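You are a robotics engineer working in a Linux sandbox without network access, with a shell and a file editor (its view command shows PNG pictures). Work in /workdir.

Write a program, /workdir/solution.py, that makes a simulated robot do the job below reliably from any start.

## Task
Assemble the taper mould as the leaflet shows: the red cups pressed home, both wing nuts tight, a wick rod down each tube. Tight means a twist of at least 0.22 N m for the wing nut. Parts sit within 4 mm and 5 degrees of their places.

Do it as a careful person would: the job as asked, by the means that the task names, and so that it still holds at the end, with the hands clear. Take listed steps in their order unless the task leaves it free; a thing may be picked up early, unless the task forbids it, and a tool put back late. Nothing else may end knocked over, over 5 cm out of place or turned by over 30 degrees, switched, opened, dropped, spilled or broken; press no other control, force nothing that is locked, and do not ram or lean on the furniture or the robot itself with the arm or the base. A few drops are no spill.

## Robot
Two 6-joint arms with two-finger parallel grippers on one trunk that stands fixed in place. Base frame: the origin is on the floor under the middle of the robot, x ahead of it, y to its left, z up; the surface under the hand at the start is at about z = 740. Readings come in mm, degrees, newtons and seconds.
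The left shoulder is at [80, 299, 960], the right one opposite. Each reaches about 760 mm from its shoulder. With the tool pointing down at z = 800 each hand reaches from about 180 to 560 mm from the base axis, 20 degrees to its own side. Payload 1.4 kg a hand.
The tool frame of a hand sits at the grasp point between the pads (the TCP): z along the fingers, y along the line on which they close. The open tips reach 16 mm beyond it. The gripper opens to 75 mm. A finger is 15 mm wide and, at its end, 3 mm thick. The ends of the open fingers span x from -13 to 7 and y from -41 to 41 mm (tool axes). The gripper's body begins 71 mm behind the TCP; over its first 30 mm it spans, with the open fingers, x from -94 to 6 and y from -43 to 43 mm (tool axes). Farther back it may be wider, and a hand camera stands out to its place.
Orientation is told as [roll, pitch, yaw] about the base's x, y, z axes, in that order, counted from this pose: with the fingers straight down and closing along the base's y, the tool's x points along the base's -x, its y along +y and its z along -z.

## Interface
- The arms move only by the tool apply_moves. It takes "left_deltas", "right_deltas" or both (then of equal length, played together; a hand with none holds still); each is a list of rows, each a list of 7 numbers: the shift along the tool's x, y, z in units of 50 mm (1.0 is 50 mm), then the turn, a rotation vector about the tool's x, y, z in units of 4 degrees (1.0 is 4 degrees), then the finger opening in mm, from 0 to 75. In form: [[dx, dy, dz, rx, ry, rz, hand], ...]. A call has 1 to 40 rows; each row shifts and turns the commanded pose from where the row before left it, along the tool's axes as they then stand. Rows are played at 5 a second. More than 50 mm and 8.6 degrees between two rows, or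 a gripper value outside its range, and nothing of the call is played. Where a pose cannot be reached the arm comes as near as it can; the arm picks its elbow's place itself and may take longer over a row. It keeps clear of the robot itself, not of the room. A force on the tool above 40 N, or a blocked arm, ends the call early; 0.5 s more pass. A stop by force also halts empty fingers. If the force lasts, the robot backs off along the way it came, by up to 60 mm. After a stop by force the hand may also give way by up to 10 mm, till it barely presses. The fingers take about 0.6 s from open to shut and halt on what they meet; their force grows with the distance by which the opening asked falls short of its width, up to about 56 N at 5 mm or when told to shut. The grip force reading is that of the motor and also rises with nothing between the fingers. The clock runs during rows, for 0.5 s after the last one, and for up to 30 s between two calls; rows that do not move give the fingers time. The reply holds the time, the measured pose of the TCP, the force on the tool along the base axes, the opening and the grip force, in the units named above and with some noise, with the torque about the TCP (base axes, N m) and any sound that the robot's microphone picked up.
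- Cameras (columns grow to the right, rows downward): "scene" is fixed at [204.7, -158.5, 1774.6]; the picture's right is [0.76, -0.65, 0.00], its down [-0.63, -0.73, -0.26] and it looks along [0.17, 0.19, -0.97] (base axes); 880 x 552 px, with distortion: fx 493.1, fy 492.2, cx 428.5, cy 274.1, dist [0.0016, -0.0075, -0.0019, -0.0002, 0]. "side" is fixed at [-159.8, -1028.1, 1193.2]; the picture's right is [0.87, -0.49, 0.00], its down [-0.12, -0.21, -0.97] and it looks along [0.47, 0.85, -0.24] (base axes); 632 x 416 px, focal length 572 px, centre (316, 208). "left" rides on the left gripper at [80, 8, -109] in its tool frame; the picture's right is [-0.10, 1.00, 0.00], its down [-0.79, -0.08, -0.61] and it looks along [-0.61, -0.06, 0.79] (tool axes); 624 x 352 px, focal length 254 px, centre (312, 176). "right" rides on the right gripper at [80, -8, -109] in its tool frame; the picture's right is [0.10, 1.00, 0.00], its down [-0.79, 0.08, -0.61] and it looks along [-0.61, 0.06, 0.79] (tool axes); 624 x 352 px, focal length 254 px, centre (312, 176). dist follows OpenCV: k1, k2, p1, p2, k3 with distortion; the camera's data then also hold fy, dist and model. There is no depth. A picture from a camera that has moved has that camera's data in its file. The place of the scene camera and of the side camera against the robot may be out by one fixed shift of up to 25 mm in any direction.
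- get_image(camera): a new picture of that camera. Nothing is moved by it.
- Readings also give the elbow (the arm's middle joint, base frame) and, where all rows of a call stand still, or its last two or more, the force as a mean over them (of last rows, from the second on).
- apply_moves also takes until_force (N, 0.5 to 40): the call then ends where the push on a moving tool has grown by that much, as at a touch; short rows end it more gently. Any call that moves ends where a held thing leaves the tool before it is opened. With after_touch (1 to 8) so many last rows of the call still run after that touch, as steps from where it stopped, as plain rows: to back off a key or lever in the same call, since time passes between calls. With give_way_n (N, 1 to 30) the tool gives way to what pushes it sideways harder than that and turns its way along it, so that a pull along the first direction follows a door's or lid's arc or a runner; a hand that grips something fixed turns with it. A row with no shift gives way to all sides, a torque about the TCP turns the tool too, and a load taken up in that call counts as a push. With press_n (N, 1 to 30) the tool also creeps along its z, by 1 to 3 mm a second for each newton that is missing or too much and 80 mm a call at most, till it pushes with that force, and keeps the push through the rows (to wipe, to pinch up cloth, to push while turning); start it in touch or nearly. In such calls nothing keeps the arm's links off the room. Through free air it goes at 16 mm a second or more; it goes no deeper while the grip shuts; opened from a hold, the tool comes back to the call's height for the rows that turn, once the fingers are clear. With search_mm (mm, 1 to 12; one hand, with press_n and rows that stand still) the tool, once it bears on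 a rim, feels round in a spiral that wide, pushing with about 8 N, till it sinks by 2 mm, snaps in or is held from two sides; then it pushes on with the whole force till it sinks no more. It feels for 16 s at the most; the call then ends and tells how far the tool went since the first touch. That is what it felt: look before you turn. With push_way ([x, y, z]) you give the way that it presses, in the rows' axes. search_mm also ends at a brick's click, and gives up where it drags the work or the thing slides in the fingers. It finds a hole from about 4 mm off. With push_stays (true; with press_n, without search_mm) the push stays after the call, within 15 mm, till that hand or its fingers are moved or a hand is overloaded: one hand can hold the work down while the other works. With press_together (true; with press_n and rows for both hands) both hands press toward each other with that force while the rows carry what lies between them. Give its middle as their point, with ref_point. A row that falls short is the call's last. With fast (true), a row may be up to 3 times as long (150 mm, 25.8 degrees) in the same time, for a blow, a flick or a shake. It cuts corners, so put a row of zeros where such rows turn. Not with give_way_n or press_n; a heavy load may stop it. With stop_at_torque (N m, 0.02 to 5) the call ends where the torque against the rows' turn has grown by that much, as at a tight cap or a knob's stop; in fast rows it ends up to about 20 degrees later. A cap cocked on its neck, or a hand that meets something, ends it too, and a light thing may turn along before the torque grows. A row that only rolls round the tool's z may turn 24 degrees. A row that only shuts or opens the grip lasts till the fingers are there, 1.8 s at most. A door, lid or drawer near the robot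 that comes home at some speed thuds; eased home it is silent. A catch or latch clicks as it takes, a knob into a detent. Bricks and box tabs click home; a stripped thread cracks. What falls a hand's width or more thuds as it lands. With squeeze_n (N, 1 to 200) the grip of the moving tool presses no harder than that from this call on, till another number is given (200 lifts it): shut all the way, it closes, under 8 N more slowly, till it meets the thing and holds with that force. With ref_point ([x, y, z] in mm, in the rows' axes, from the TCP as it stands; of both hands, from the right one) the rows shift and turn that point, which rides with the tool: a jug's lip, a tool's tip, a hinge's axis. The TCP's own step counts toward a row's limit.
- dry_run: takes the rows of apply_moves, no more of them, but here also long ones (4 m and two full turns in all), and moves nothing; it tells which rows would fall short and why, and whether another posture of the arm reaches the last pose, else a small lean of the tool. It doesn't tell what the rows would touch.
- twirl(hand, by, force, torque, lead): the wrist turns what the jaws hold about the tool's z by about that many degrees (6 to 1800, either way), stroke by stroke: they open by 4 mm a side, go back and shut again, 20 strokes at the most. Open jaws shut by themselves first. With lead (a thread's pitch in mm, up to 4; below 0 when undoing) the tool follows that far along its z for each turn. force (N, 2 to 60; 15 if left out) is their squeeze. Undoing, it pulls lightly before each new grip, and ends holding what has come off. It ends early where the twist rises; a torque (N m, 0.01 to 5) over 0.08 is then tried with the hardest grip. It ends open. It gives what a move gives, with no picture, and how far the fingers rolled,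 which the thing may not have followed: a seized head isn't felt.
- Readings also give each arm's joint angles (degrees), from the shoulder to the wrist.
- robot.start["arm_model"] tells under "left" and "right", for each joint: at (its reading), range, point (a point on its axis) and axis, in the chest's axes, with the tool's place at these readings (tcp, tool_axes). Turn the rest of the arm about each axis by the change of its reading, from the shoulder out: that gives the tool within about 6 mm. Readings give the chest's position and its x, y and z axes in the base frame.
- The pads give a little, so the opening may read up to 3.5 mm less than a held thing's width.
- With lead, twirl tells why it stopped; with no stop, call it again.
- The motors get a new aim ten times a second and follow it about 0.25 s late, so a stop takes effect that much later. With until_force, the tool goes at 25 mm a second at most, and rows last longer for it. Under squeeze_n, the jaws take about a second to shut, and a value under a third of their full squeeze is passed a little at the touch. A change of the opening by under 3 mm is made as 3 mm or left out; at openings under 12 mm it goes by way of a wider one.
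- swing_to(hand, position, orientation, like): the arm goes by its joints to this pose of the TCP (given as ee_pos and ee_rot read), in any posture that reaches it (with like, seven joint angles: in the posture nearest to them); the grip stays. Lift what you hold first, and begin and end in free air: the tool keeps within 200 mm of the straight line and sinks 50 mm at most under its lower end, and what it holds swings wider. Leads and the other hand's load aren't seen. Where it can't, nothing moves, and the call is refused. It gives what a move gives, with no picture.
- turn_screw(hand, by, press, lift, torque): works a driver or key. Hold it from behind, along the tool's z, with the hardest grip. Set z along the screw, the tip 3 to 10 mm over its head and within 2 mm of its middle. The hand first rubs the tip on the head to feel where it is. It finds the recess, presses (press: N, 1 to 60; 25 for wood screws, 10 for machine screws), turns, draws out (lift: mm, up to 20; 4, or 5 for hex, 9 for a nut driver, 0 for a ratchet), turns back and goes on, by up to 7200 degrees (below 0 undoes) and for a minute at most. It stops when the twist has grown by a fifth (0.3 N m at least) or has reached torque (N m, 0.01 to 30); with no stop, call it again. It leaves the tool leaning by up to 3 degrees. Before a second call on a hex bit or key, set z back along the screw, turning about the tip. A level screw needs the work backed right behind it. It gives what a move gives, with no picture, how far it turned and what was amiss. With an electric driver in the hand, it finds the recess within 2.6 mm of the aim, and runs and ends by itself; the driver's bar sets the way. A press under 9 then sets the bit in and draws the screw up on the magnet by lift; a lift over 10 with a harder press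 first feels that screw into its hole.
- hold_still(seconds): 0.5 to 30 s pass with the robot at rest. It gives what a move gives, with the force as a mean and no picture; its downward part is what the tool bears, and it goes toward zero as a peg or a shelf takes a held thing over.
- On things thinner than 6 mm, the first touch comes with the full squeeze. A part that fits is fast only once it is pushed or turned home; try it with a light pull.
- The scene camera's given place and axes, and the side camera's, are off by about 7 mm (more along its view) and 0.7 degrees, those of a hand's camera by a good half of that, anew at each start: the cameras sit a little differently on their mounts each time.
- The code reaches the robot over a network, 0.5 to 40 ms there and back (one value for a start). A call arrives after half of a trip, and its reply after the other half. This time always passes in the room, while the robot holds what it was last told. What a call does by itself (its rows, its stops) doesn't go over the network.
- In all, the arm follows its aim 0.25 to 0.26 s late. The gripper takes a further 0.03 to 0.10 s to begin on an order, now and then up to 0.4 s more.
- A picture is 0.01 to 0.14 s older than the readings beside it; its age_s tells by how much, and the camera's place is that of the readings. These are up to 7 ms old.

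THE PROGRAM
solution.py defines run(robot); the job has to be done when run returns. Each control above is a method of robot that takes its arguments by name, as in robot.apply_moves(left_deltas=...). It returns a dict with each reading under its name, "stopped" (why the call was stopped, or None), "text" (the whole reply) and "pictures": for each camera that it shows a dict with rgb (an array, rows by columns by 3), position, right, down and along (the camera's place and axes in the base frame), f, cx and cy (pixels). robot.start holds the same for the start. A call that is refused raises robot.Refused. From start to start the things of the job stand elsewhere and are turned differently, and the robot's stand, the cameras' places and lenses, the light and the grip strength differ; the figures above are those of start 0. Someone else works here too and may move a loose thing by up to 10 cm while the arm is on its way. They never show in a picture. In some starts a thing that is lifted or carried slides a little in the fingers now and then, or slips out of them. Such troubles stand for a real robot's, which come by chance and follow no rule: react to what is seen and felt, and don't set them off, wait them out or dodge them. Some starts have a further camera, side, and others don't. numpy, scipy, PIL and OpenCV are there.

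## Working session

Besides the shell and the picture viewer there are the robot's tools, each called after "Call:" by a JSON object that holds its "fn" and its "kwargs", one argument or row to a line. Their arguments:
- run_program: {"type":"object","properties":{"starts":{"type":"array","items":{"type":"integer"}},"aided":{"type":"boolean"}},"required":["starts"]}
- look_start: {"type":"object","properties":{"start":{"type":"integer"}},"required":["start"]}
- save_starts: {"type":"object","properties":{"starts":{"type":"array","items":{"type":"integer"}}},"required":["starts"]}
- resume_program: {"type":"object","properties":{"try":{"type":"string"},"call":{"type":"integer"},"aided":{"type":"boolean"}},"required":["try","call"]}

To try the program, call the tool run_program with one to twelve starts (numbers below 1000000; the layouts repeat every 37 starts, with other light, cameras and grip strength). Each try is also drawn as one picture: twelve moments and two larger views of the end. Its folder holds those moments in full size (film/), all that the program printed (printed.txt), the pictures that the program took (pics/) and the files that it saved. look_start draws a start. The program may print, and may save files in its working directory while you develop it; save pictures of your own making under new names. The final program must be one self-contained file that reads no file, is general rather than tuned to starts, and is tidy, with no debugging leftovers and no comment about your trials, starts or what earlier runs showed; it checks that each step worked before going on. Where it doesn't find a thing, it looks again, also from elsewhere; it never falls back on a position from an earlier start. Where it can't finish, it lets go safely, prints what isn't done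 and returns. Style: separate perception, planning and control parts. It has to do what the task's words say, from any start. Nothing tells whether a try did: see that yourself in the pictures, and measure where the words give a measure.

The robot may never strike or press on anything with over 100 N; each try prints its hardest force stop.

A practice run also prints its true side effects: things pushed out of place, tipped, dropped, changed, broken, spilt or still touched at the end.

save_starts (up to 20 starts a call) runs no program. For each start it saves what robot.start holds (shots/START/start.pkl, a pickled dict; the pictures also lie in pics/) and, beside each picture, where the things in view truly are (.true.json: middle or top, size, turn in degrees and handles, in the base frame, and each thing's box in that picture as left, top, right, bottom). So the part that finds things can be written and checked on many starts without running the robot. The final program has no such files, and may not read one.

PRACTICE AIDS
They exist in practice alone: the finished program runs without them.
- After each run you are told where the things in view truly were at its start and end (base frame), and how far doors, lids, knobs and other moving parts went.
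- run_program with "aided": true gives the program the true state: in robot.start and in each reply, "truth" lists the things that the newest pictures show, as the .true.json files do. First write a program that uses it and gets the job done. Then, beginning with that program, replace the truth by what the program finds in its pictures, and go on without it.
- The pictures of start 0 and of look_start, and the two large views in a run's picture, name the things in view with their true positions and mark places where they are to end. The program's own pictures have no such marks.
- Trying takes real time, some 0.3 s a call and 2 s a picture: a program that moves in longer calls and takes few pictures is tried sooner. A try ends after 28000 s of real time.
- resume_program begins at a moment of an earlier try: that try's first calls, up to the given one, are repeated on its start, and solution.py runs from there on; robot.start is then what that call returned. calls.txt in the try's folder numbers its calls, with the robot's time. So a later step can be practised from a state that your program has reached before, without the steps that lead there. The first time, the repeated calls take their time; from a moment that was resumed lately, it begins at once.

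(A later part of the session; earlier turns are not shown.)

View /workdir/tmp/a.png

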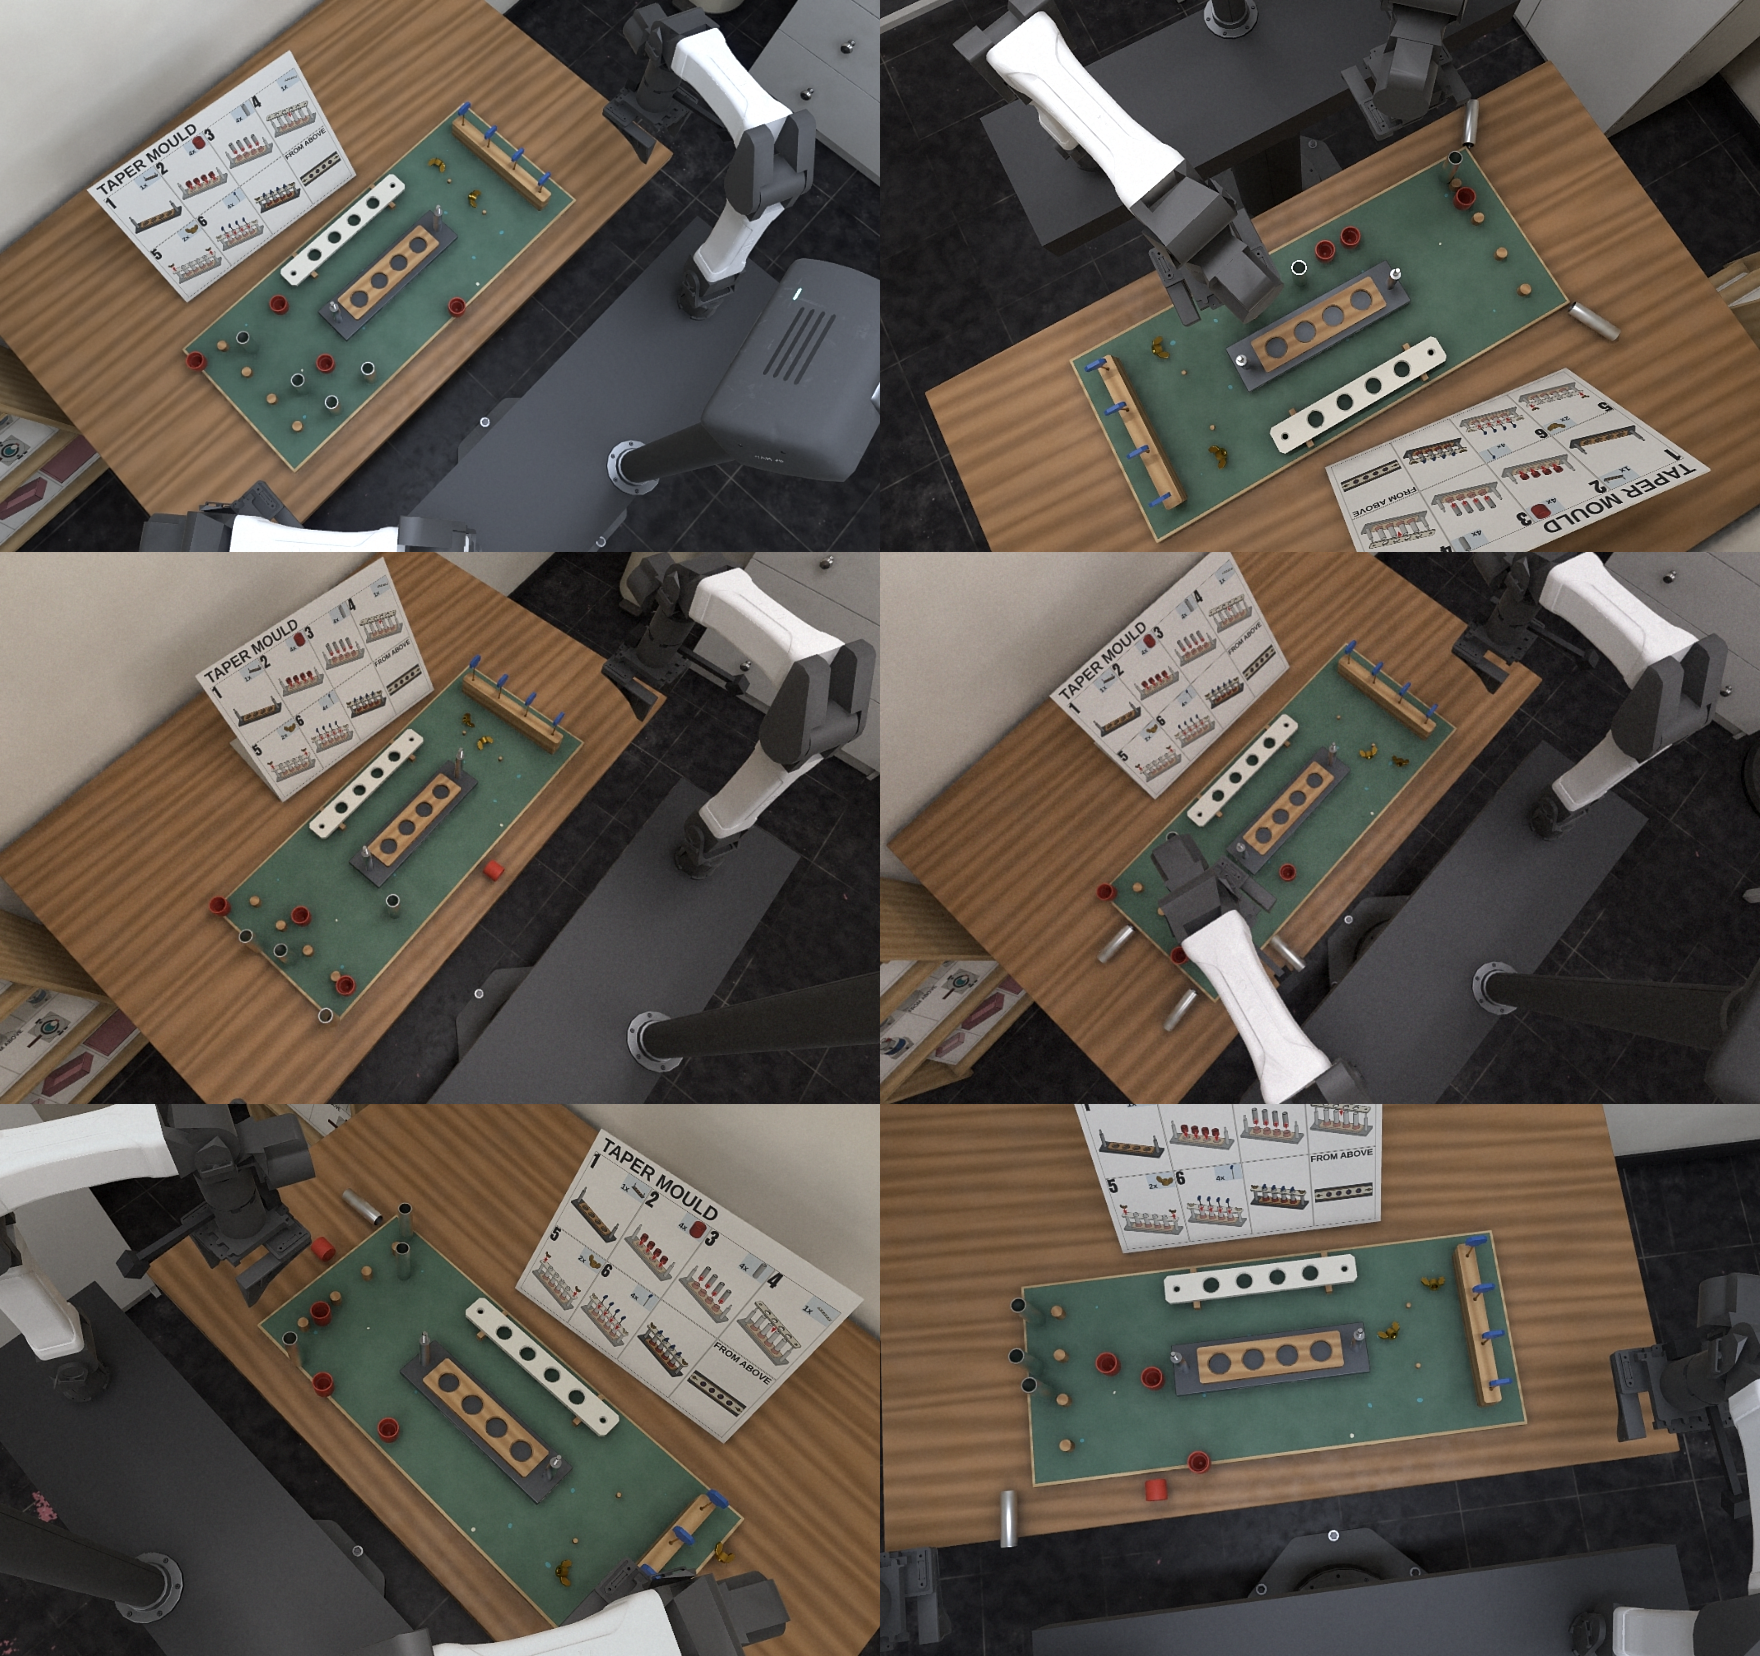

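```bash
cd /workdir; python3 -c "
import pickle, numpy as np
np.set_printoptions(precision=2,suppress=True,linewidth=200)
from scipy.spatial.transform import Rotation as Ro
for s in (0,1,5,21):
  m=pickle.load(open(f'shots/{s}/start.pkl','rb'))['arm_model']
  for side in ('left','right'):
    a=m[side]; q=np.radians(a['at']); P=np.array(a['point']); A=np.array(a['axis']); tcp=np.array(a['tcp']); R=np.array(a['tool_axes']).T
    # go to reference posture
    ref=np.radians([0,0,0,103.76,76.24,90,0])
    for i in range(7):
        if i==2: continue
        r=Ro.from_rotvec(A[i]/np.linalg.norm(A[i])*(ref[i]-q[i])).as_matrix()
        P[i+1:]=(P[i+1:]-P[i])@r.T+P[i]; A[i+1:]=A[i+1:]@r.T; tcp=r@(tcp-P[i])+P[i]; R=r@R
    print(s,side,P.tolist().__class__ and np.round(P,1).tolist(),np.round(A,3).tolist(),tcp,np.round(R.T,4).tolist())
"
```

```text
0 left [[60.0, 300.0, -40.9], [80.0, 300.0, 0.0], [80.0, 300.0, 0.0], [80.0, 300.0, 264.0], [332.2, 300.0, 264.0], [371.8, 300.0, 189.9], [332.2, 300.1, 154.7]] [[0.0, 0.0, -1.0], [-0.0, 1.0, 0.0], [0.0, 0.0, 0.0], [-0.0, 1.0, 0.0], [-0.0, 1.0, 0.0], [1.0, 0.0, -0.0], [0.0, 0.0, 1.0]] [288.23 299.97  23.74] [[-1.0, -0.0001, 0.0], [-0.0001, 1.0, -0.0], [-0.0001, -0.0, -1.0]]
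0 right [[60.0, -300.0, -40.9], [80.0, -300.0, -0.0], [80.0, -300.0, -0.0], [80.0, -300.0, 264.0], [332.2, -300.0, 264.0], [371.7, -300.0, 190.0], [332.2, -300.0, 154.7]] [[0.0, 0.0, 1.0], [0.0, 1.0, 0.0], [0.0, 0.0, 0.0], [0.0, 1.0, 0.0], [0.0, 1.0, 0.0], [-1.0, 0.0, 0.0], [-0.0, -0.0, -1.0]] [ 288.22 -299.99   23.7 ] [[-1.0, 0.0, 0.0001], [0.0001, 1.0, -0.0], [-0.0001, -0.0, -1.0]]
1 left [[60.0, 300.0, -40.9], [80.0, 300.0, 0.0], [80.0, 300.0, 0.0], [80.0, 300.0, 264.0], [332.2, 300.0, 264.0], [371.8, 300.0, 190.0], [332.2, 300.0, 154.7]] [[0.0, 0.0, -1.0], [0.0, 1.0, 0.0], [0.0, 0.0, 0.0], [0.0, 1.0, 0.0], [0.0, 1.0, -0.0], [1.0, -0.0, 0.0], [-0.0, -0.0, 1.0]] [288.19 300.02  23.72] [[-1.0, 0.0, -0.0001], [0.0, 1.0, -0.0], [0.0, 0.0, -1.0]]
1 right [[60.0, -300.0, -40.9], [80.0, -300.0, 0.0], [80.0, -300.0, 0.0], [80.0, -300.0, 264.0], [332.2, -300.0, 264.0], [371.7, -300.0, 190.1], [332.2, -300.0, 154.7]] [[0.0, 0.0, 1.0], [-0.0, 1.0, 0.0], [0.0, 0.0, 0.0], [-0.0, 1.0, -0.0], [-0.0, 1.0, -0.0], [-1.0, -0.0, -0.0], [0.0, -0.0, -1.0]] [ 288.26 -300.06   23.78] [[-1.0, -0.0, -0.0], [-0.0001, 1.0, -0.0], [0.0, -0.0001, -1.0]]
5 left [[60.0, 300.0, -40.9], [80.0, 300.0, 0.0], [80.0, 300.0, 0.0], [80.0, 300.0, 264.0], [332.3, 299.9, 264.0], [371.7, 299.9, 190.0], [332.3, 300.0, 154.7]] [[0.0, 0.0, -1.0], [0.0, 1.0, 0.0], [0.0, 0.0, 0.0], [0.0, 1.0, -0.0], [0.0, 1.0, -0.0], [1.0, -0.0, -0.0], [0.0, -0.0, 1.0]] [288.26 299.97  23.67] [[-1.0, -0.0, 0.0], [-0.0, 1.0, 0.0001], [-0.0, 0.0001, -1.0]]
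5 right [[60.0, -300.0, -40.9], [80.0, -300.0, -0.0], [80.0, -300.0, -0.0], [80.0, -300.0, 264.0], [332.3, -300.0, 264.0], [371.8, -300.0, 190.0], [332.2, -300.0, 154.7]] [[0.0, 0.0, 1.0], [0.0, 1.0, 0.0], [0.0, 0.0, 0.0], [0.0, 1.0, -0.0], [0.0, 1.0, -0.0], [-1.0, 0.0, -0.0], [0.0, -0.0, -1.0]] [ 288.25 -299.96   23.71] [[-1.0, 0.0001, -0.0001], [0.0001, 1.0, -0.0], [0.0001, -0.0, -1.0]]
21 left [[60.0, 300.0, -40.9], [80.0, 299.9, 0.0], [80.0, 299.9, 0.0], [80.1, 300.0, 264.0], [332.3, 300.0, 263.9], [371.7, 300.0, 190.0], [332.3, 300.0, 154.7]] [[0.0, 0.0, -1.0], [-0.0, 1.0, 0.0], [0.0, 0.0, 0.0], [-0.0, 1.0, -0.0], [-0.0, 1.0, -0.0], [1.0, 0.0, -0.0], [0.0, 0.0, 1.0]] [288.23 300.02  23.65] [[-1.0, -0.0001, 0.0001], [-0.0001, 1.0, -0.0001], [-0.0001, -0.0001, -1.0]]
21 right [[60.0, -300.0, -40.9], [79.9, -300.0, 0.0], [79.9, -300.0, 0.0], [80.0, -299.9, 264.0], [332.3, -300.0, 264.0], [371.8, -299.9, 190.0], [332.2, -300.0, 154.7]] [[0.0, 0.0, 1.0], [-0.0, 1.0, 0.0], [0.0, 0.0, 0.0], [-0.0, 1.0, -0.0], [-0.0, 1.0, 0.0], [-1.0, -0.0, 0.0], [-0.0, 0.0, -1.0]] [ 288.23 -300.01   23.66] [[-1.0, 0.0, 0.0001], [0.0, 1.0, 0.0001], [-0.0002, 0.0001, -1.0001]]
```

```bash
mkdir -p /workdir/dev; cd /workdir; cat > dev/kin0.py <<'EOF'
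import numpy as np
from scipy.spatial.transform import Rotation as Ro
R0=np.diag([-1.,1,-1])
def rx(a): c,s=np.cos(a),np.sin(a); return np.array([[1,0,0],[0,c,-s],[0,s,c]])
def ry(a): c,s=np.cos(a),np.sin(a); return np.array([[c,0,s],[0,1,0],[-s,0,c]])
def rz(a): c,s=np.cos(a),np.sin(a); return np.array([[c,-s,0],[s,c,0],[0,0,1]])
def rpy(r): return Ro.from_euler('xyz',r,degrees=True).as_matrix()@R0
def to_rpy(R): return Ro.from_matrix(R@R0).as_euler('xyz',degrees=True)
def canon(side,q):
    q=np.radians(q); g=1 if side=='left' else -1
    return np.array([-g*q[0],q[1],q[3]-np.radians(103.76),q[4]-np.radians(76.24),g*(q[5]-np.pi/2),g*q[6]])
def fk(side,c):
    A=rz(c[0]); f=c[1]+c[2]; ph=f+c[3]
    p=np.array([20.,0,0])+ry(c[1])@[0,0,264]+ry(f)@[252.24,0,0]+ry(ph)@[0,0,-74]
    R=A@ry(ph)@rx(c[4])@rz(c[5])@R0
    return np.array([60,300 if side=='left' else -300,960])+A@p+R@[44,0,166.3],R
LO=np.radians([-148,-88,2-103.76,-88-76.24,-88,-118]); HI=np.radians([148,118,175-103.76,88-76.24,88,118])
def ik(side,p,R):
    W=np.array(p)-R@[44,0,166.3]-[60,300 if side=='left' else -300,960]
    a=np.arctan2(W[1],W[0]); M=rz(-a)@R@R0
    ph=np.arctan2(M[0,2],M[2,2]); w=-np.arcsin(M[1,2]); r=np.arctan2(M[1,0],M[1,1])
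    u=np.hypot(W[0],W[1])-20+74*np.sin(ph); v=W[2]+74*np.cos(ph)
    d=np.hypot(u,v); ce=(d*d-264**2-252.24**2)/(2*264*252.24)
    if ce>1: return None,516.24-d
    b=np.arccos(ce); s=np.arctan2(u,v)-np.arctan2(252.24*np.sin(b),264+252.24*ce)
    e=b-np.pi/2
    c=np.array([a,s,e,ph-s-e,w,r])
    if (c<LO).any() or (c>HI).any(): return None,516.24-d
    return c,516.24-d
def rows_between(p0,Ra,p1,Rb,grip,step=30,ang=6):
    rv=Ro.from_matrix(Ra.T@Rb).as_rotvec()
    n=int(max(1,np.ceil(np.linalg.norm(p1-p0)/step),np.ceil(np.degrees(np.linalg.norm(rv))/ang)))
    rows=[]
    for i in range(n):
        Ri=Ra@Ro.from_rotvec(rv*i/n).as_matrix()
        rows.append([*(Ri.T@(p1-p0)/n/50),*(np.degrees(rv)/n/4),grip])
    return [[float(x) for x in r] for r in rows]
EOF
cat > solution.py <<'EOF'
import sys,os,pickle,time
print(os.getcwd(),os.listdir('.'),os.path.exists('/workdir/dev/kin0.py'))
EOF
cat dev/kin0.py >> solution.py
cat >> solution.py <<'EOF'
def run(robot):
    print([a for a in dir(robot)])
    print(robot.start.keys())
    cmd={s:(np.array(robot.start[s+'_ee_pos']),rpy(robot.start[s+'_ee_rot'])) for s in ('left','right')}
    def go(side,p,r,grip=75,**kw):
        p=np.array(p,float);R=rpy(r)
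        c,m=ik(side,p,R)
        rows=rows_between(*cmd[side],p,R,grip)+[[0,0,0,0,0,0,grip]]*2
        t=time.time()
        o=robot.apply_moves(**{side+'_deltas':rows},**kw)
        cmd[side]=(p,R)
        print(side,p,r,'ik',None if c is None else np.degrees(c).round(1),round(m),'->',o[side+'_ee_pos'],o[side+'_ee_rot'],np.degrees(canon(side,o[side+'_joint angles'])).round(1),o[side+'_wrist_force'],o[side+'_moment'],o['stopped'],list(o['pictures']),o['t'],round(time.time()-t,2))
        return o
    o=go('left',[400,250,950],[0,0,0]); print(o['text']); print(o.keys())
    for i in range(3): go('left',[400,250,950],[0,0,0])
    t=time.time();o=robot.get_image(camera='left'); print(o['text'],o.keys(),time.time()-t)
    go('left',[420,100,920],[0,0,0]); robot.get_image(camera='left')
    go('left',[560,100,960],[0,-25,0]); robot.get_image(camera='left')
    go('left',[660,150,920],[0,-45,0]); robot.get_image(camera='left')
    go('left',[450,250,950],[0,0,0])
    go('left',[371,288,900],[0,0,0]); robot.get_image(camera='left')
    go('left',[371,288,830],[0,0,0]); robot.get_image(camera='left')
    go('left',[371,288,950],[0,0,0]);
    go('right',[371,-221,920],[0,0,0]); robot.get_image(camera='right')
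    go('right',[371,-200,800],[0,0,0]); robot.get_image(camera='right')
    go('right',[400,-150,920],[0,0,0]); 
    go('right',[440,-100,890],[0,0,0]); robot.get_image(camera='right')
    for g in (50,30,10,0):
        go('right',[440,-100,890],[0,0,0],g); robot.get_image(camera='right')
    robot.get_image(camera='scene')
EOF
```

```text
(no output)
```

Call:
{"fn": "run_program", "kwargs": {
  "starts": [0]
}}

```text
start 0: the program ran to its end; ended at 32 s after 33 calls; force stops 0; side effects: none; picture: runs/003_start0/film.png
truly, at the start (base frame, mm): mould tube middle [367.0, 179.0, 794.0], turned 23.0 degrees; wick rod middle [364.0, -290.0, 810.0], turned -90.0 degrees; mould tube middle [372.0, 121.0, 794.0], turned 68.0 degrees; wick rod middle [434.0, -291.0, 810.0], turned -90.0 degrees; mould tube middle [458.0, 365.0, 794.0], turned 141.0 degrees; wick rod middle [504.0, -290.0, 810.0], turned -90.0 degrees; mould tube middle [506.0, 271.0, 794.0], turned 41.0 degrees; wick rod middle [576.0, -290.0, 810.0], turned -90.0 degrees; guide plate middle [587.0, 30.0, 771.0], turned -90.0 degrees; tip cup middle [461.0, 443.0, 756.0], turned -175.0 degrees; tip cup middle [371.0, 288.0, 768.0], turned -156.0 degrees; tip cup middle [323.0, 5.0, 768.0], turned -21.0 degrees; tip cup middle [658.0, 273.0, 756.0], turned 88.0 degrees; wing nut middle [371.0, -221.0, 760.0], turned -45.0 degrees; wing nut middle [563.0, -155.0, 760.0], turned -54.0 degrees; mould base middle [460.0, 30.0, 812.0], turned -90.0 degrees
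truly, at the end (base frame, mm): mould tube middle [367.0, 179.0, 794.0], turned 23.0 degrees; wick rod middle [364.0, -290.0, 810.0], turned -90.0 degrees; mould tube middle [372.0, 121.0, 794.0], turned 68.0 degrees; wick rod middle [434.0, -291.0, 810.0], turned -90.0 degrees; mould tube middle [458.0, 365.0, 794.0], turned 141.0 degrees; wick rod middle [504.0, -290.0, 810.0], turned -90.0 degrees; mould tube middle [506.0, 271.0, 794.0], turned 41.0 degrees; wick rod middle [576.0, -290.0, 810.0], turned -90.0 degrees; guide plate middle [587.0, 30.0, 771.0], turned -90.0 degrees; tip cup middle [461.0, 443.0, 756.0], turned -175.0 degrees; tip cup middle [425.0, 236.0, 768.0], turned -149.0 degrees; tip cup middle [323.0, 5.0, 768.0], turned -21.0 degrees; tip cup middle [658.0, 273.0, 756.0], turned 88.0 degrees; wing nut middle [371.0, -221.0, 760.0], turned -45.0 degrees; wing nut middle [563.0, -155.0, 760.0], turned -54.0 degrees; green work board middle [470.0, 30.0, 769.0], turned -90.0 degrees
6.6] 40 -> [451.2, 248.0, 945.5] [0.5, 0.0, 0.3] [ -7.   39.2 -44.1   4.9   0.5   7.3] [2.3, 0.2, 1.1] [0.03, 0.0, 0.01] None [] 13.8 1.95
left [371. 288. 900.] [0, 0, 0] ik [ -1.9  20.4  -5.  -15.4  -0.    1.9] 136 -> [372.3, 288.3, 897.1] [0.6, 0.5, 0.4] [ -2.1  21.3  -5.5 -15.3   0.6   2.5] [1.6, -0.5, 0.2] [0.02, 0.01, 0.01] None [] 15.6 1.15
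left [371. 288. 830.] [0, 0, 0] ik [ -1.9  26.3   3.8 -30.1  -0.    1.9] 163 -> [375.6, 287.8, 835.4] [0.5, -0.8, 0.3] [ -2.2  25.9   2.9 -29.5   0.6   2.5] [0.3, -0.3, 0.8] [0.01, 0.03, 0.01] None [] 17.1 3.8
left [371. 288. 950.] [0, 0, 0] ik [ -1.9  18.5 -13.9  -4.6  -0.    1.9] 110 -> [369.8, 290.7, 942.9] [0.6, 0.9, 0.4] [ -1.7  19.3 -13.3  -5.1   0.6   2.1] [-0.4, -0.8, -0.6] [0.04, 0.0, 0.02] None [] 18.9 1.34
right [ 371. -221.  920.] [0, 0, 0] ik [ 12.5  21.2 -10.8 -10.5  -0.  -12.5] 118 -> [366.6, -222.0, 924.3] [-0.1, 0.3, -0.1] [ 12.5  20.3 -10.5  -9.5  -0.  -12.6] [-1.4, 0.0, -0.5] [0.02, 0.0, 0.01] None [] 21.2 1.69
right [ 371. -200.  800.] [0, 0, 0] ik [ 15.7  32.3   2.2 -34.5  -0.  -15.7] 158 -> [373.8, -202.1, 806.1] [0.2, -0.6, -0.1] [ 15.3  31.4   1.8 -33.9  -0.  -15.3] [0.0, 0.4, 1.8] [0.0, 0.01, 0.05] None [] 23.3 2.1
right [ 400. -150.  920.] [0, 0, 0] ik [ 21.3  32.3 -27.1  -5.2  -0.  -21.3] 76 -> [402.1, -151.4, 923.6] [0.3, -0.4, 0.0] [ 21.   32.  -27.7  -4.9   0.1 -21. ] [-0.4, -0.6, 0.1] [0.04, -0.01, 0.0] None [] 25.3 1.77
right [ 440. -100.  890.] [0, 0, 0] ik [ 25.3  48.1 -46.8  -1.3  -0.  -25.3] 36 -> [440.4, -102.2, 892.8] [0.3, -0.3, 0.0] [ 24.9  47.4 -46.2  -1.6   0.1 -25. ] [-2.1, -0.9, 0.3] [0.02, 0.01, 0.03] None [] 26.8 1.33
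right [ 440. -100.  890.] [0, 0, 0] ik [ 25.3  48.1 -46.8  -1.3  -0.  -25.3] 36 -> [440.5, -102.1, 892.7] [0.3, -0.3, 0.0] [ 24.9  47.4 -46.2  -1.6   0.1 -25. ] [-1.4, -0.4, -0.7] [0.02, 0.01, 0.0] None [] 28.2 0.91
right [ 440. -100.  890.] [0, 0, 0] ik [ 25.3  48.1 -46.8  -1.3  -0.  -25.3] 36 -> [440.6, -102.1, 892.7] [0.3, -0.3, 0.0] [ 25.   47.4 -46.2  -1.6   0.1 -25. ] [-1.3, -0.5, -0.8] [-0.02, 0.0, -0.02] None [] 29.5 1.33
right [ 440. -100.  890.] [0, 0, 0] ik [ 25.3  48.1 -46.8  -1.3  -0.  -25.3] 36 -> [440.6, -102.0, 892.7] [0.3, -0.3, 0.0] [ 25.   47.4 -46.2  -1.6   0.1 -25. ] [-1.4, -1.0, 0.0] [0.01, 0.02, 0.0] None [] 30.9 1.39
right [ 440. -100.  890.] [0, 0, 0] ik [ 25.3  48.1 -46.8  -1.3  -0.  -25.3] 36 -> [440.6, -101.9, 892.7] [0.3, -0.3, 0.0] [ 25.   47.4 -46.3  -1.6   0.1 -25. ] [-1.4, -0.7, -0.5] [0.03, -0.02, 0.02] None [] 32.3 1.15
```

```bash
cd /workdir; ls runs/003_start0 runs/003_start0/*/; head -c 4500 runs/003_start0/printed.txt; head -5 runs/003_start0/calls.txt | cut -c1-300; python3 -c "
from PIL import Image
import glob
fs=sorted(f for f in glob.glob('runs/003_start0/pics/*.png') if '000_' not in f)
print(fs)
W=Image.new('RGB',(1872,352*3))
for i,f in enumerate(fs[:9]):
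    W.paste(Image.open(f),((i%3)*624,(i//3)*352))
W.save('/workdir/tmp/a.png')"
```

```text
runs/003_start0:
calls.txt
film
film.png
pics
printed.txt
solution.py

runs/003_start0/film/:
00_0s.png
01_5s.png
02_5s.png
03_11s.png
04_17s.png
05_17s.png
06_23s.png
07_23s.png
08_30s.png
09_32s.png
10_32s.png
11_32s.png

runs/003_start0/pics/:
000_left.json
000_left.png
000_right.json
000_right.png
000_scene.json
000_scene.png
000_side.json
000_side.png
006_left.json
006_left.png
008_left.json
008_left.png
010_left.json
010_left.png
013_left.json
013_left.png
016_left.json
016_left.png
019_left.json
019_left.png
022_right.json
022_right.png
025_right.json
025_right.png
028_right.json
028_right.png
030_right.json
030_right.png
033_right.json
033_right.png
035_right.json
035_right.png
037_right.json
037_right.png
038_scene.json
038_scene.png
/workdir/runs/003_start0 ['.link', 'solution.py', 'printed.txt', 'pics'] True
['Refused', '__class__', '__delattr__', '__dict__', '__dir__', '__doc__', '__eq__', '__firstlineno__', '__format__', '__ge__', '__getattr__', '__getattribute__', '__getstate__', '__gt__', '__hash__', '__init__', '__init_subclass__', '__le__', '__lt__', '__module__', '__ne__', '__new__', '__reduce__', '__reduce_ex__', '__repr__', '__setattr__', '__sizeof__', '__static_attributes__', '__str__', '__subclasshook__', '__weakref__', '_answer', '_n', 'start']
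dict_keys(['stopped', 'text', 't', 'left_ee_pos', 'left_ee_rot', 'left_wrist_force', 'left_moment', 'left_gripper_width', 'left_finger_force', 'left_joint angles', 'left_elbow', 'right_ee_pos', 'right_ee_rot', 'right_wrist_force', 'right_moment', 'right_gripper_width', 'right_finger_force', 'right_joint angles', 'right_elbow', 'chest position', 'chest axes', 'pictures', 'arm_model'])
left [400. 250. 950.] [0, 0, 0] ik [ -7.4  25.8 -24.2  -1.7  -0.    7.4] 83 -> [396.9, 254.1, 953.3] [0.4, -0.1, -0.4] [ -7.1  24.9 -23.7  -1.4   0.4   6.7] [-2.3, 0.6, -0.3] [-0.04, -0.03, -0.05] None [] 2.0 2.76
t: 2.0
left_ee_pos: [396.9, 254.1, 953.3]
left_ee_rot: [0.4, -0.1, -0.4]
left_wrist_force: [-2.3, 0.6, -0.3]
left_mean force: [-1.49, 0.96, -0.8]
left_moment: [-0.04, -0.03, -0.05]
left_gripper_width: 75.0
left_finger_force: 0.0
left_joint angles: [7.1, 24.9, 0.0, 80.1, 74.8, 90.4, 6.7]
left_elbow: [190.2, 283.9, 1198.9]
right_ee_pos: [302.1, -395.2, 986.5]
right_ee_rot: [-0.3, 0.3, -0.1]
right_wrist_force: [-0.3, 0.0, 0.1]
right_mean force: [-0.14, 0.07, -0.01]
right_moment: [-0.01, 0.03, -0.03]
right_gripper_width: 75.0
right_finger_force: 0.1
right_joint angles: [-18.2, 6.6, 0.0, 96.2, 77.4, 90.4, -18.1]
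right_elbow: [107.9, -315.9, 1222.1]
left joints allow a turn about the tool's z of: [130.0, -110.0]
chest position: [0.1, -0.0, 960.0]
chest axes: [[1.0, 0.0, 0.0], [0.0, 1.0, 0.0], [0.0, 0.0, 1.0]]
dict_keys(['stopped', 'text', 't', 'left_ee_pos', 'left_ee_rot', 'left_wrist_force', 'left_mean force', 'left_moment', 'left_gripper_width', 'left_finger_force', 'left_joint angles', 'left_elbow', 'right_ee_pos', 'right_ee_rot', 'right_wrist_force', 'right_mean force', 'right_moment', 'right_gripper_width', 'right_finger_force', 'right_joint angles', 'right_elbow', "left joints allow a turn about the tool's z of", 'chest position', 'chest axes', 'pictures'])
left [400. 250. 950.] [0, 0, 0] ik [ -7.4  25.8 -24.2  -1.7  -0.    7.4] 83 -> [397.0, 254.1, 953.3] [0.4, -0.2, -0.4] [ -7.1  24.9 -23.7  -1.4   0.4   6.7] [-1.3, 0.7, -0.9] [0.0, 0.05, -0.05] None [] 3.1 1.16
left [400. 250. 950.] [0, 0, 0] ik [ -7.4  25.8 -24.2  -1.7  -0.    7.4] 83 -> [397.1, 254.0, 953.3] [0.4, -0.2, -0.4] [ -7.1  24.9 -23.7  -1.4   0.4   6.7] [-1.7, 0.6, -0.2] [0.01, 0.01, -0.03] None [] 4.2 0.84
left [400. 250. 950.] [0, 0, 0] ik [ -7.4  25.8 -24.2  -1.7  -0.    7.4] 83 -> [397.2, 254.0, 953.4] [0.4, -0.2, -0.4] [ -7.1  24.9 -23.7  -1.4   0.4   6.7] [-1.2, 0.2, -0.5] [-0.02, 0.0, -0.02] None [] 5.3 0.84
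taken dict_keys(['stopped', 'text', 'taken', 'pictures']) 0.6626448631286621
left [420. 100. 920.] [0, 0, 0] ik [-26.3  42.6 -43.9   1.3  -0.   26.3] 41 -> [418.3, 100.1, 920.8] [0.0, -0.5, -0.5] [-26.5  41.6 -42.6   0.6   0.2  26.1] [-2.4, 1.2, 0.0] [0.01, -0.02, 0.01] None [] 7.5 1.75
left [560. 100. 960.] [0, -25, 0] ik None -2 -> [556.1, 96.2, 969.5] [-1.3, -25.9, 0.4] [-23.4  59.9 -86.5   2.2   8.9  21.5] [0.2, 0.3, 1.1] [-0.05, 0.02, -0.02] None [] 9.5 1.51
left [660. 150. 920.] [0, -45, 0] ik [-16.3  53.2 -54.2 -42.9  11.4  11.7] 25 -> [659.5, 145.3, 917.0] [-0.3, -44.3, 0.0] [-16.6  54.4 -56.  -41.5  11.2  12. ] [2.1, -1.2, 0.1] [0.0, 0.0, -0.03] None [] 11.2 1.83
left [450. 250. 950.] [0, 0, 0] ik [ -6.6  38.9 -44.6   5.7  -0.    6.6] 40 -> [451.2, 248.0, 945.5] [0.5, 0.0, 0.3] [ -7.   39.2 -44.1   4.9   0.5   7.3] [2.3, 0.2, 1.1] [0.03, 0.0, 0.01] None [] 13.8 1.95
left [371. 288. 900.] [0, 0, 0] ik [ -1.9  20.4  -5.  -15.4  -0.    1.9] 136 -> [372.3, 288.3, 897.1] [0.6, 0.5, 0.4] [ -2.1  21.3  -5.5 -15.3   0.6   2.5] [1.6, -0.5, 0.2] [0.02, 0.01, 0.01] None [] 15.6 1.15
left [371. 288. 830.] [0, 0, 0] ik [ -1.9  26.3   3.8 -30.1  -0.    1.9] 163 -> [375.6, 287.8, 835.4] [0.5, -0.8, 0.3] [ -2.2  25.9   2.9 -29.5   0.6   2.5] [0.3, -0.3, 0.8] [0.01, 0.03, 0.01] None [] 17.1 3.8
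left [371. 288. 950.] [0, 0, 0] ik [ -1.9  18.5 -13.9  -4.6  -0.    1.9] 110 -> [369.8, 290.7, 942.9] [0.6, 0.9, 0.4] [ -1.7  19.3 -13.3  -5.1 1 2.0 s apply_moves
2 3.1 s apply_moves
3 4.2 s apply_moves
4 5.3 s apply_moves
5 5.4 s get_image
['runs/003_start0/pics/006_left.png', 'runs/003_start0/pics/008_left.png', 'runs/003_start0/pics/010_left.png', 'runs/003_start0/pics/013_left.png', 'runs/003_start0/pics/016_left.png', 'runs/003_start0/pics/019_left.png', 'runs/003_start0/pics/022_right.png', 'runs/003_start0/pics/025_right.png', 'runs/003_start0/pics/028_right.png', 'runs/003_start0/pics/030_right.png', 'runs/003_start0/pics/033_right.png', 'runs/003_start0/pics/035_right.png', 'runs/003_start0/pics/037_right.png', 'runs/003_start0/pics/038_scene.png']
```

View /workdir/tmp/a.png

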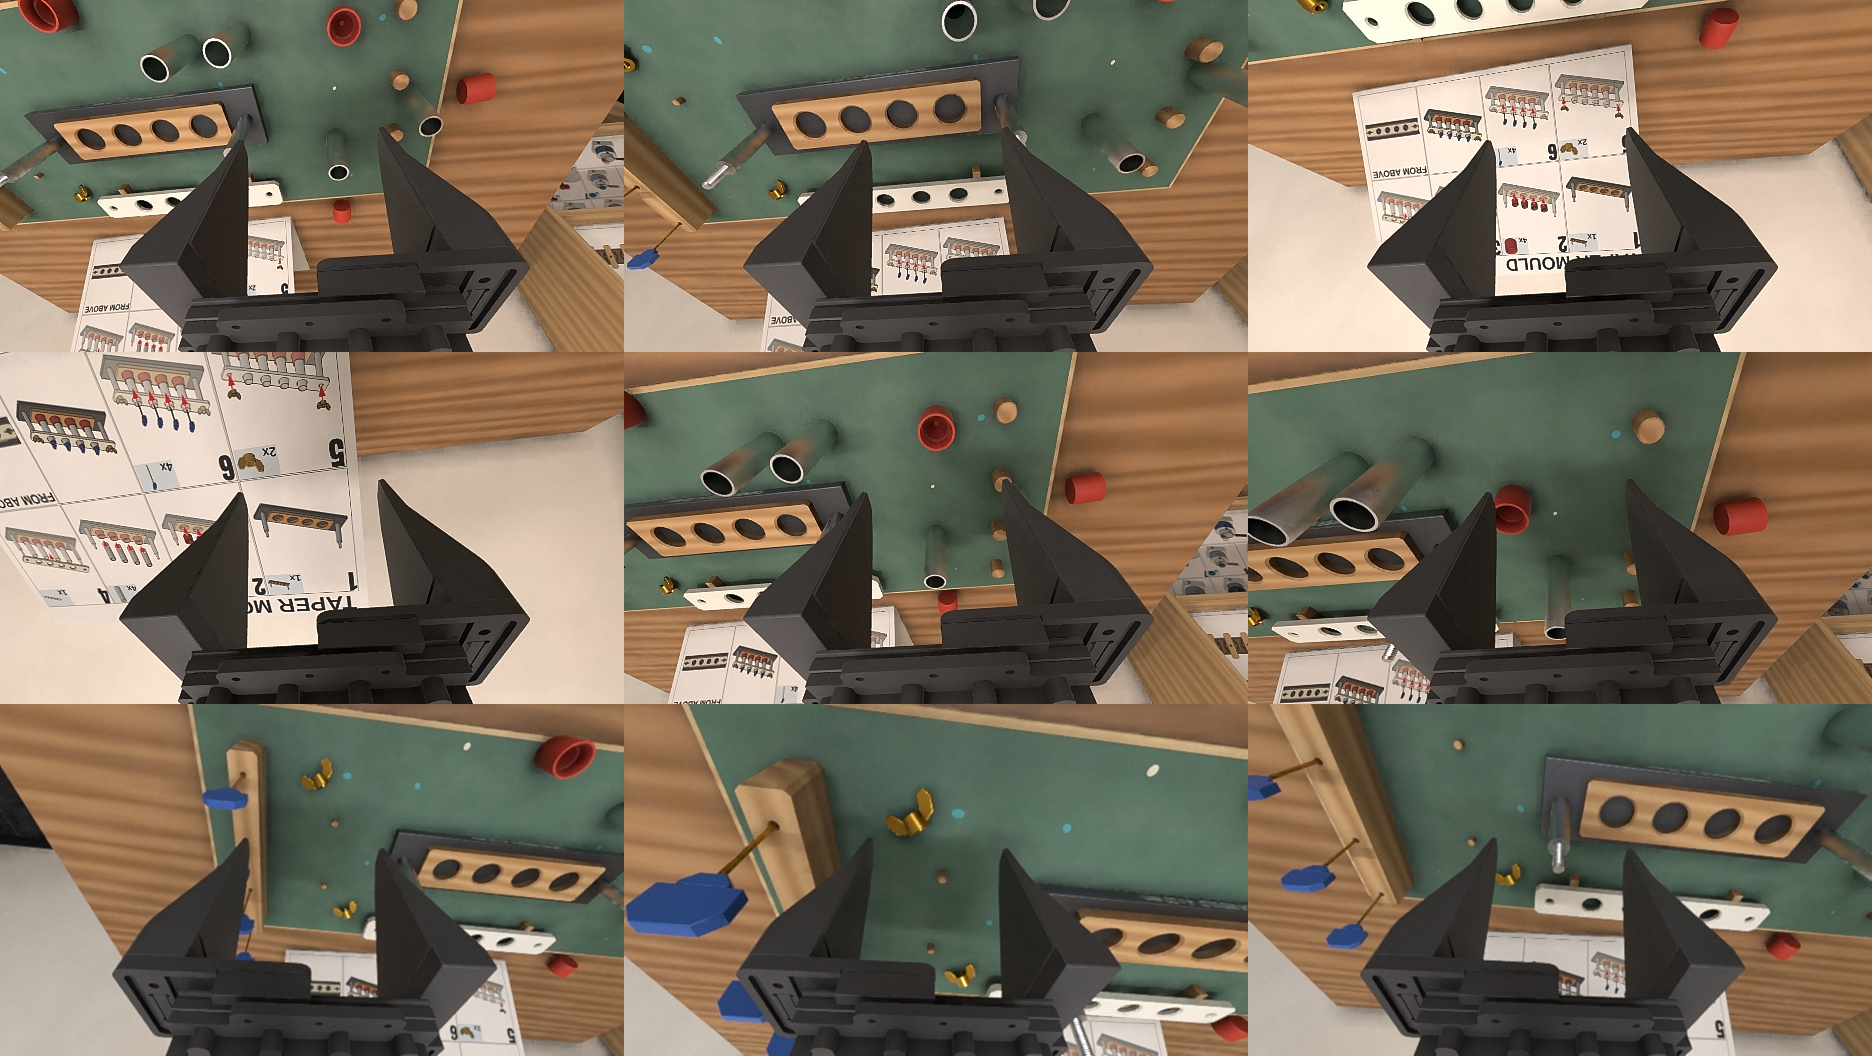

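```bash
cd /workdir; python3 -c "
from PIL import Image
d='runs/003_start0/pics/'
W=Image.new('RGB',(1800,1400))
W.paste(Image.open(d+'013_left.png').crop((0,0,360,260)).rotate(180).resize((1080,780),Image.LANCZOS),(0,0))
W.paste(Image.open(d+'025_right.png').crop((250,70,330,150)).resize((720,720),Image.LANCZOS),(1080,0))
W.paste(Image.open(d+'025_right.png').crop((0,100,180,250)).resize((720,600),Image.LANCZOS),(0,800))
W.paste(Image.open(d+'008_left.png').crop((60,110,170,200)).resize((660,540),Image.LANCZOS),(720,800))
W.paste(Image.open(d+'016_left.png').crop((280,45,345,110)).resize((420,420),Image.LANCZOS),(1380,800))
W.save('/workdir/tmp/a.png')"
```

```text
(no output)
```

View /workdir/tmp/a.png

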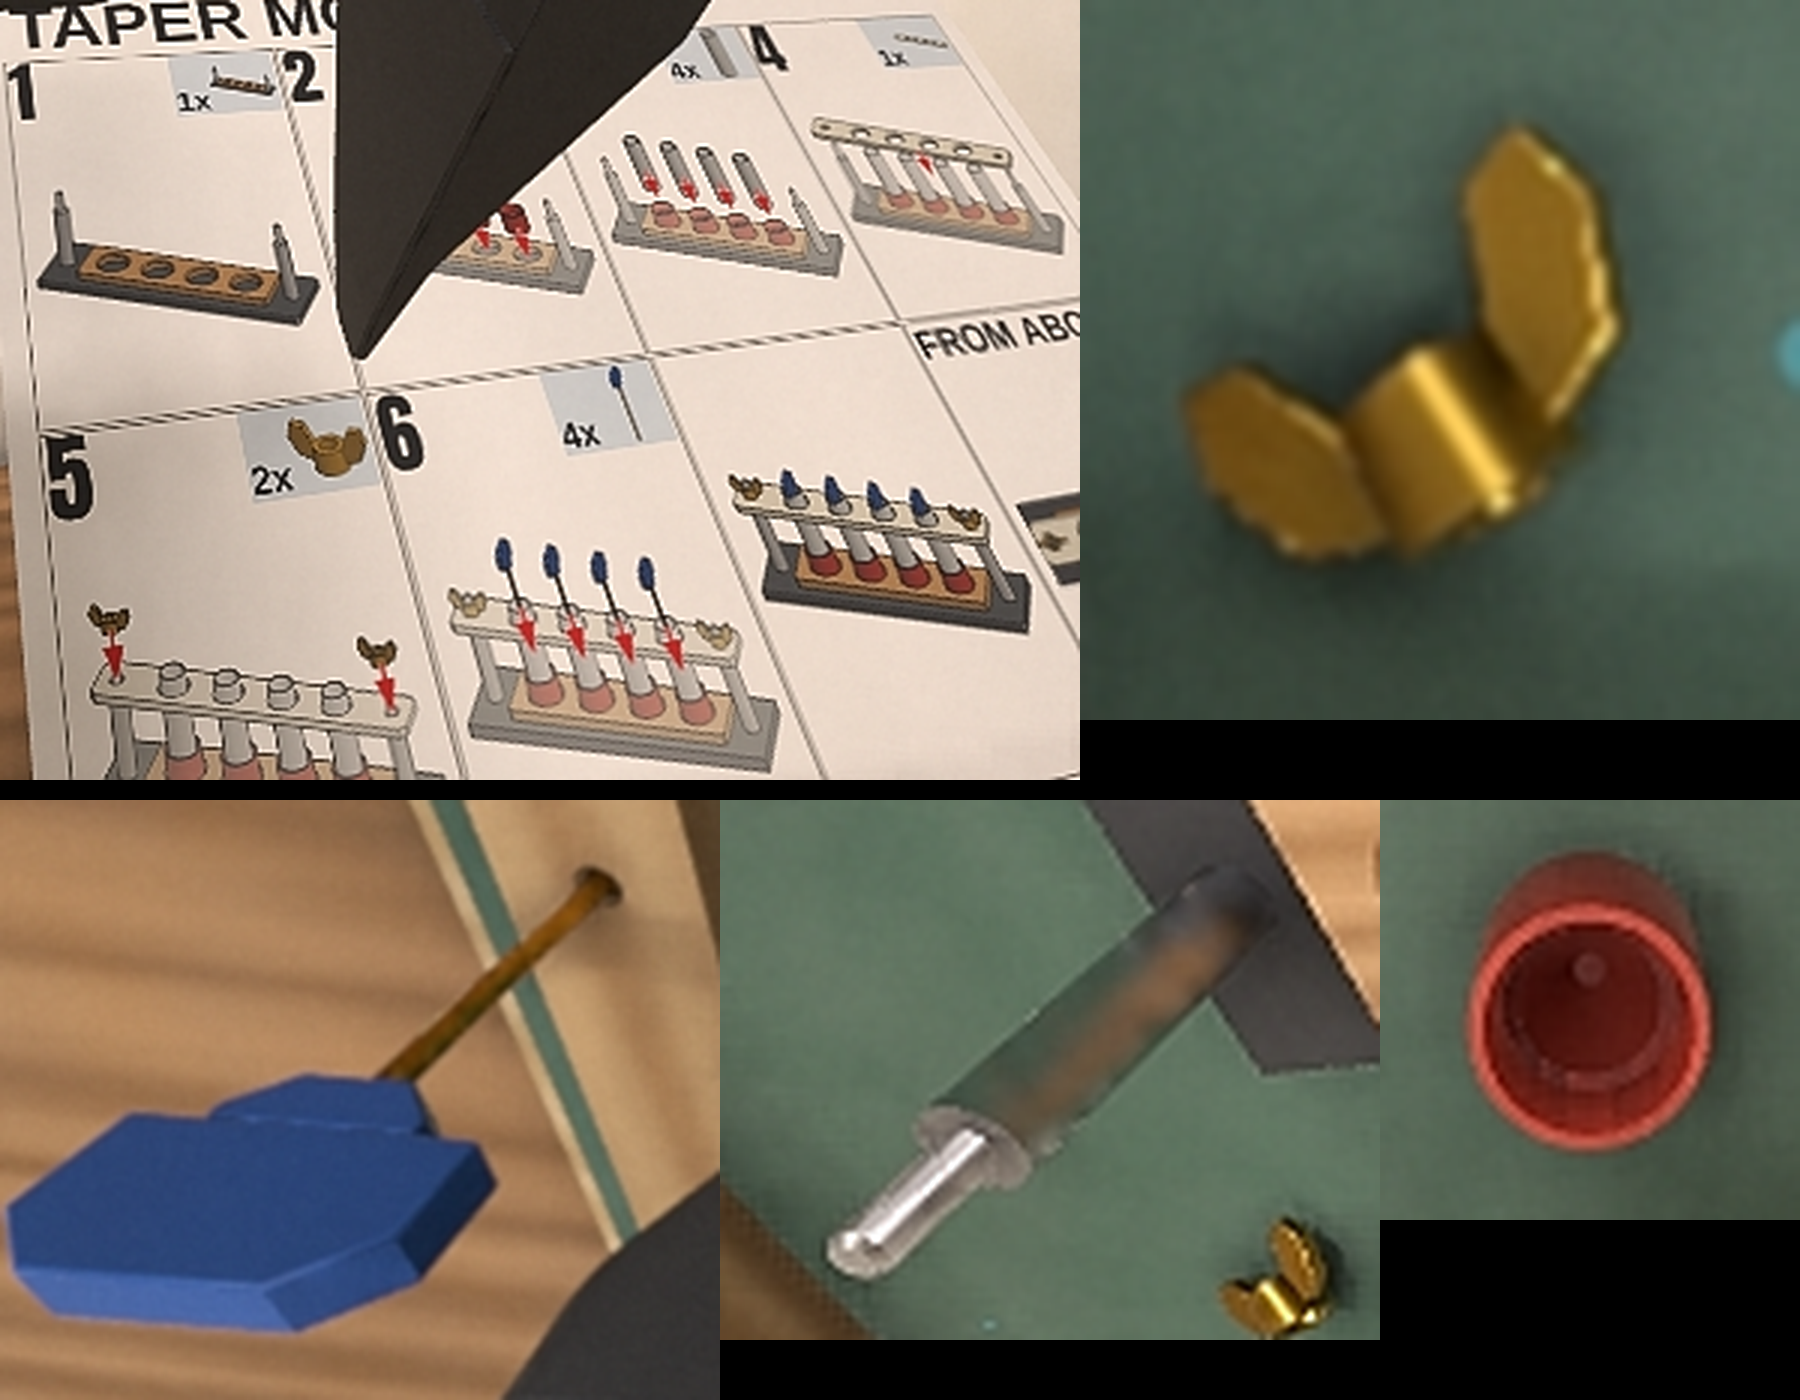

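```bash
cd /workdir; cat > dev/ex.py <<'EOF'
import sys,pickle,time
sys.path.insert(0,'/workdir/dev')
from kin0 import *
class Ex:
    def __init__(s,robot):
        s.r=robot; s.last=robot.start; s.rec=[]
        s.cmd={a:(np.array(robot.start[a+'_ee_pos']),rpy(robot.start[a+'_ee_rot'])) for a in ('left','right')}
        s.grip={'left':75,'right':75}
    def go(s,side,p,r,grip=None,pr=False,step=40,**kw):
        if grip is not None: s.grip[side]=grip
        grip=s.grip[side]
        p=np.array(p,float);R=rpy(r) if np.ndim(r)==1 else r
        rows=rows_between(*s.cmd[side],p,R,grip,step,8)+[[0,0,0,0,0,0,grip]]*2
        while rows:
            o=s.r.apply_moves(**{side+'_deltas':rows[:40]},**kw); rows=rows[40:]
        s.cmd[side]=(p,R); s.last=o
        if pr or o['stopped']: print(side,p.round(1),to_rpy(R).round(1),'->',o[side+'_ee_pos'],o[side+'_ee_rot'],o[side+'_wrist_force'],o[side+'_moment'],o[side+'_gripper_width'],o['stopped'])
        return o
    def shot(s,cam,tag=''):
        o=s.r.get_image(camera=cam)
        s.rec.append(dict(cam=cam,tag=tag,pic=o['pictures'][cam],st={k:v for k,v in s.last.items() if k not in('pictures','text','arm_model','truth')},cmd=dict(s.cmd),truth=o.get('truth')))
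    def save(s): pickle.dump(s.rec,open('rec.pkl','wb'))
EOF
cat > solution.py <<'EOF'
import sys
sys.path.insert(0,'/workdir/dev')
from ex import *
def run(robot):
    e=Ex(robot)
    rng=np.random.default_rng(1)
    pl=[t for t in robot.start['truth'] if t['name']=='guide plate'][0]['centre'] if 'truth' in robot.start else [587,30]
    bx,by=pl[0]-127,pl[1]
    for side,g in (('left',1),('right',-1)):
        other='right' if side=='left' else 'left'
        e.go(other,[250,-g*480,1000],[0,0,0])
        n=0
        while n<36:
            p=np.array([rng.uniform(300,600),by+g*rng.uniform(-120,330),rng.uniform(905,980)])
            R=rz(np.radians(rng.uniform(-110,110)))@rx(np.radians(rng.uniform(-20,20)))@ry(np.radians(rng.uniform(-20,25)))@R0
            c,m=ik(side,p,R)
            if c is None or m<10 or (c-LO).min()<0.06 or (HI-c).min()<0.06: continue
            cam=p+R@[80,8*g,-109]; d=R@[-.45,0,.89]
            hit=cam+d*(760-cam[2])/d[2]
            if abs(hit[0]-bx-10)>140 or abs(hit[1]-by)>330 or cam[2]<940: continue
            # path check
            p0,Ra=e.cmd[side]; rv=Ro.from_matrix(Ra.T@R).as_rotvec()
            if any(ik(side,p0+(p-p0)*t,Ra@Ro.from_rotvec(rv*t).as_matrix())[0] is None for t in np.linspace(0.1,1,10)): continue
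            e.go(side,p,R); e.shot(side,'cal'); n+=1
        e.go(side,[330,g*250,950],[0,0,0])
        for w in (75,60,45,30,15,0):
            e.go(side,[330,g*250,950],[0,0,0],w); e.go(side,[330,g*250,950],[0,0,0],w); e.shot(side,'fing')
        e.go(side,[330,g*250,950],[0,0,0],75)
    e.save()
EOF
```

```text
(no output)
```

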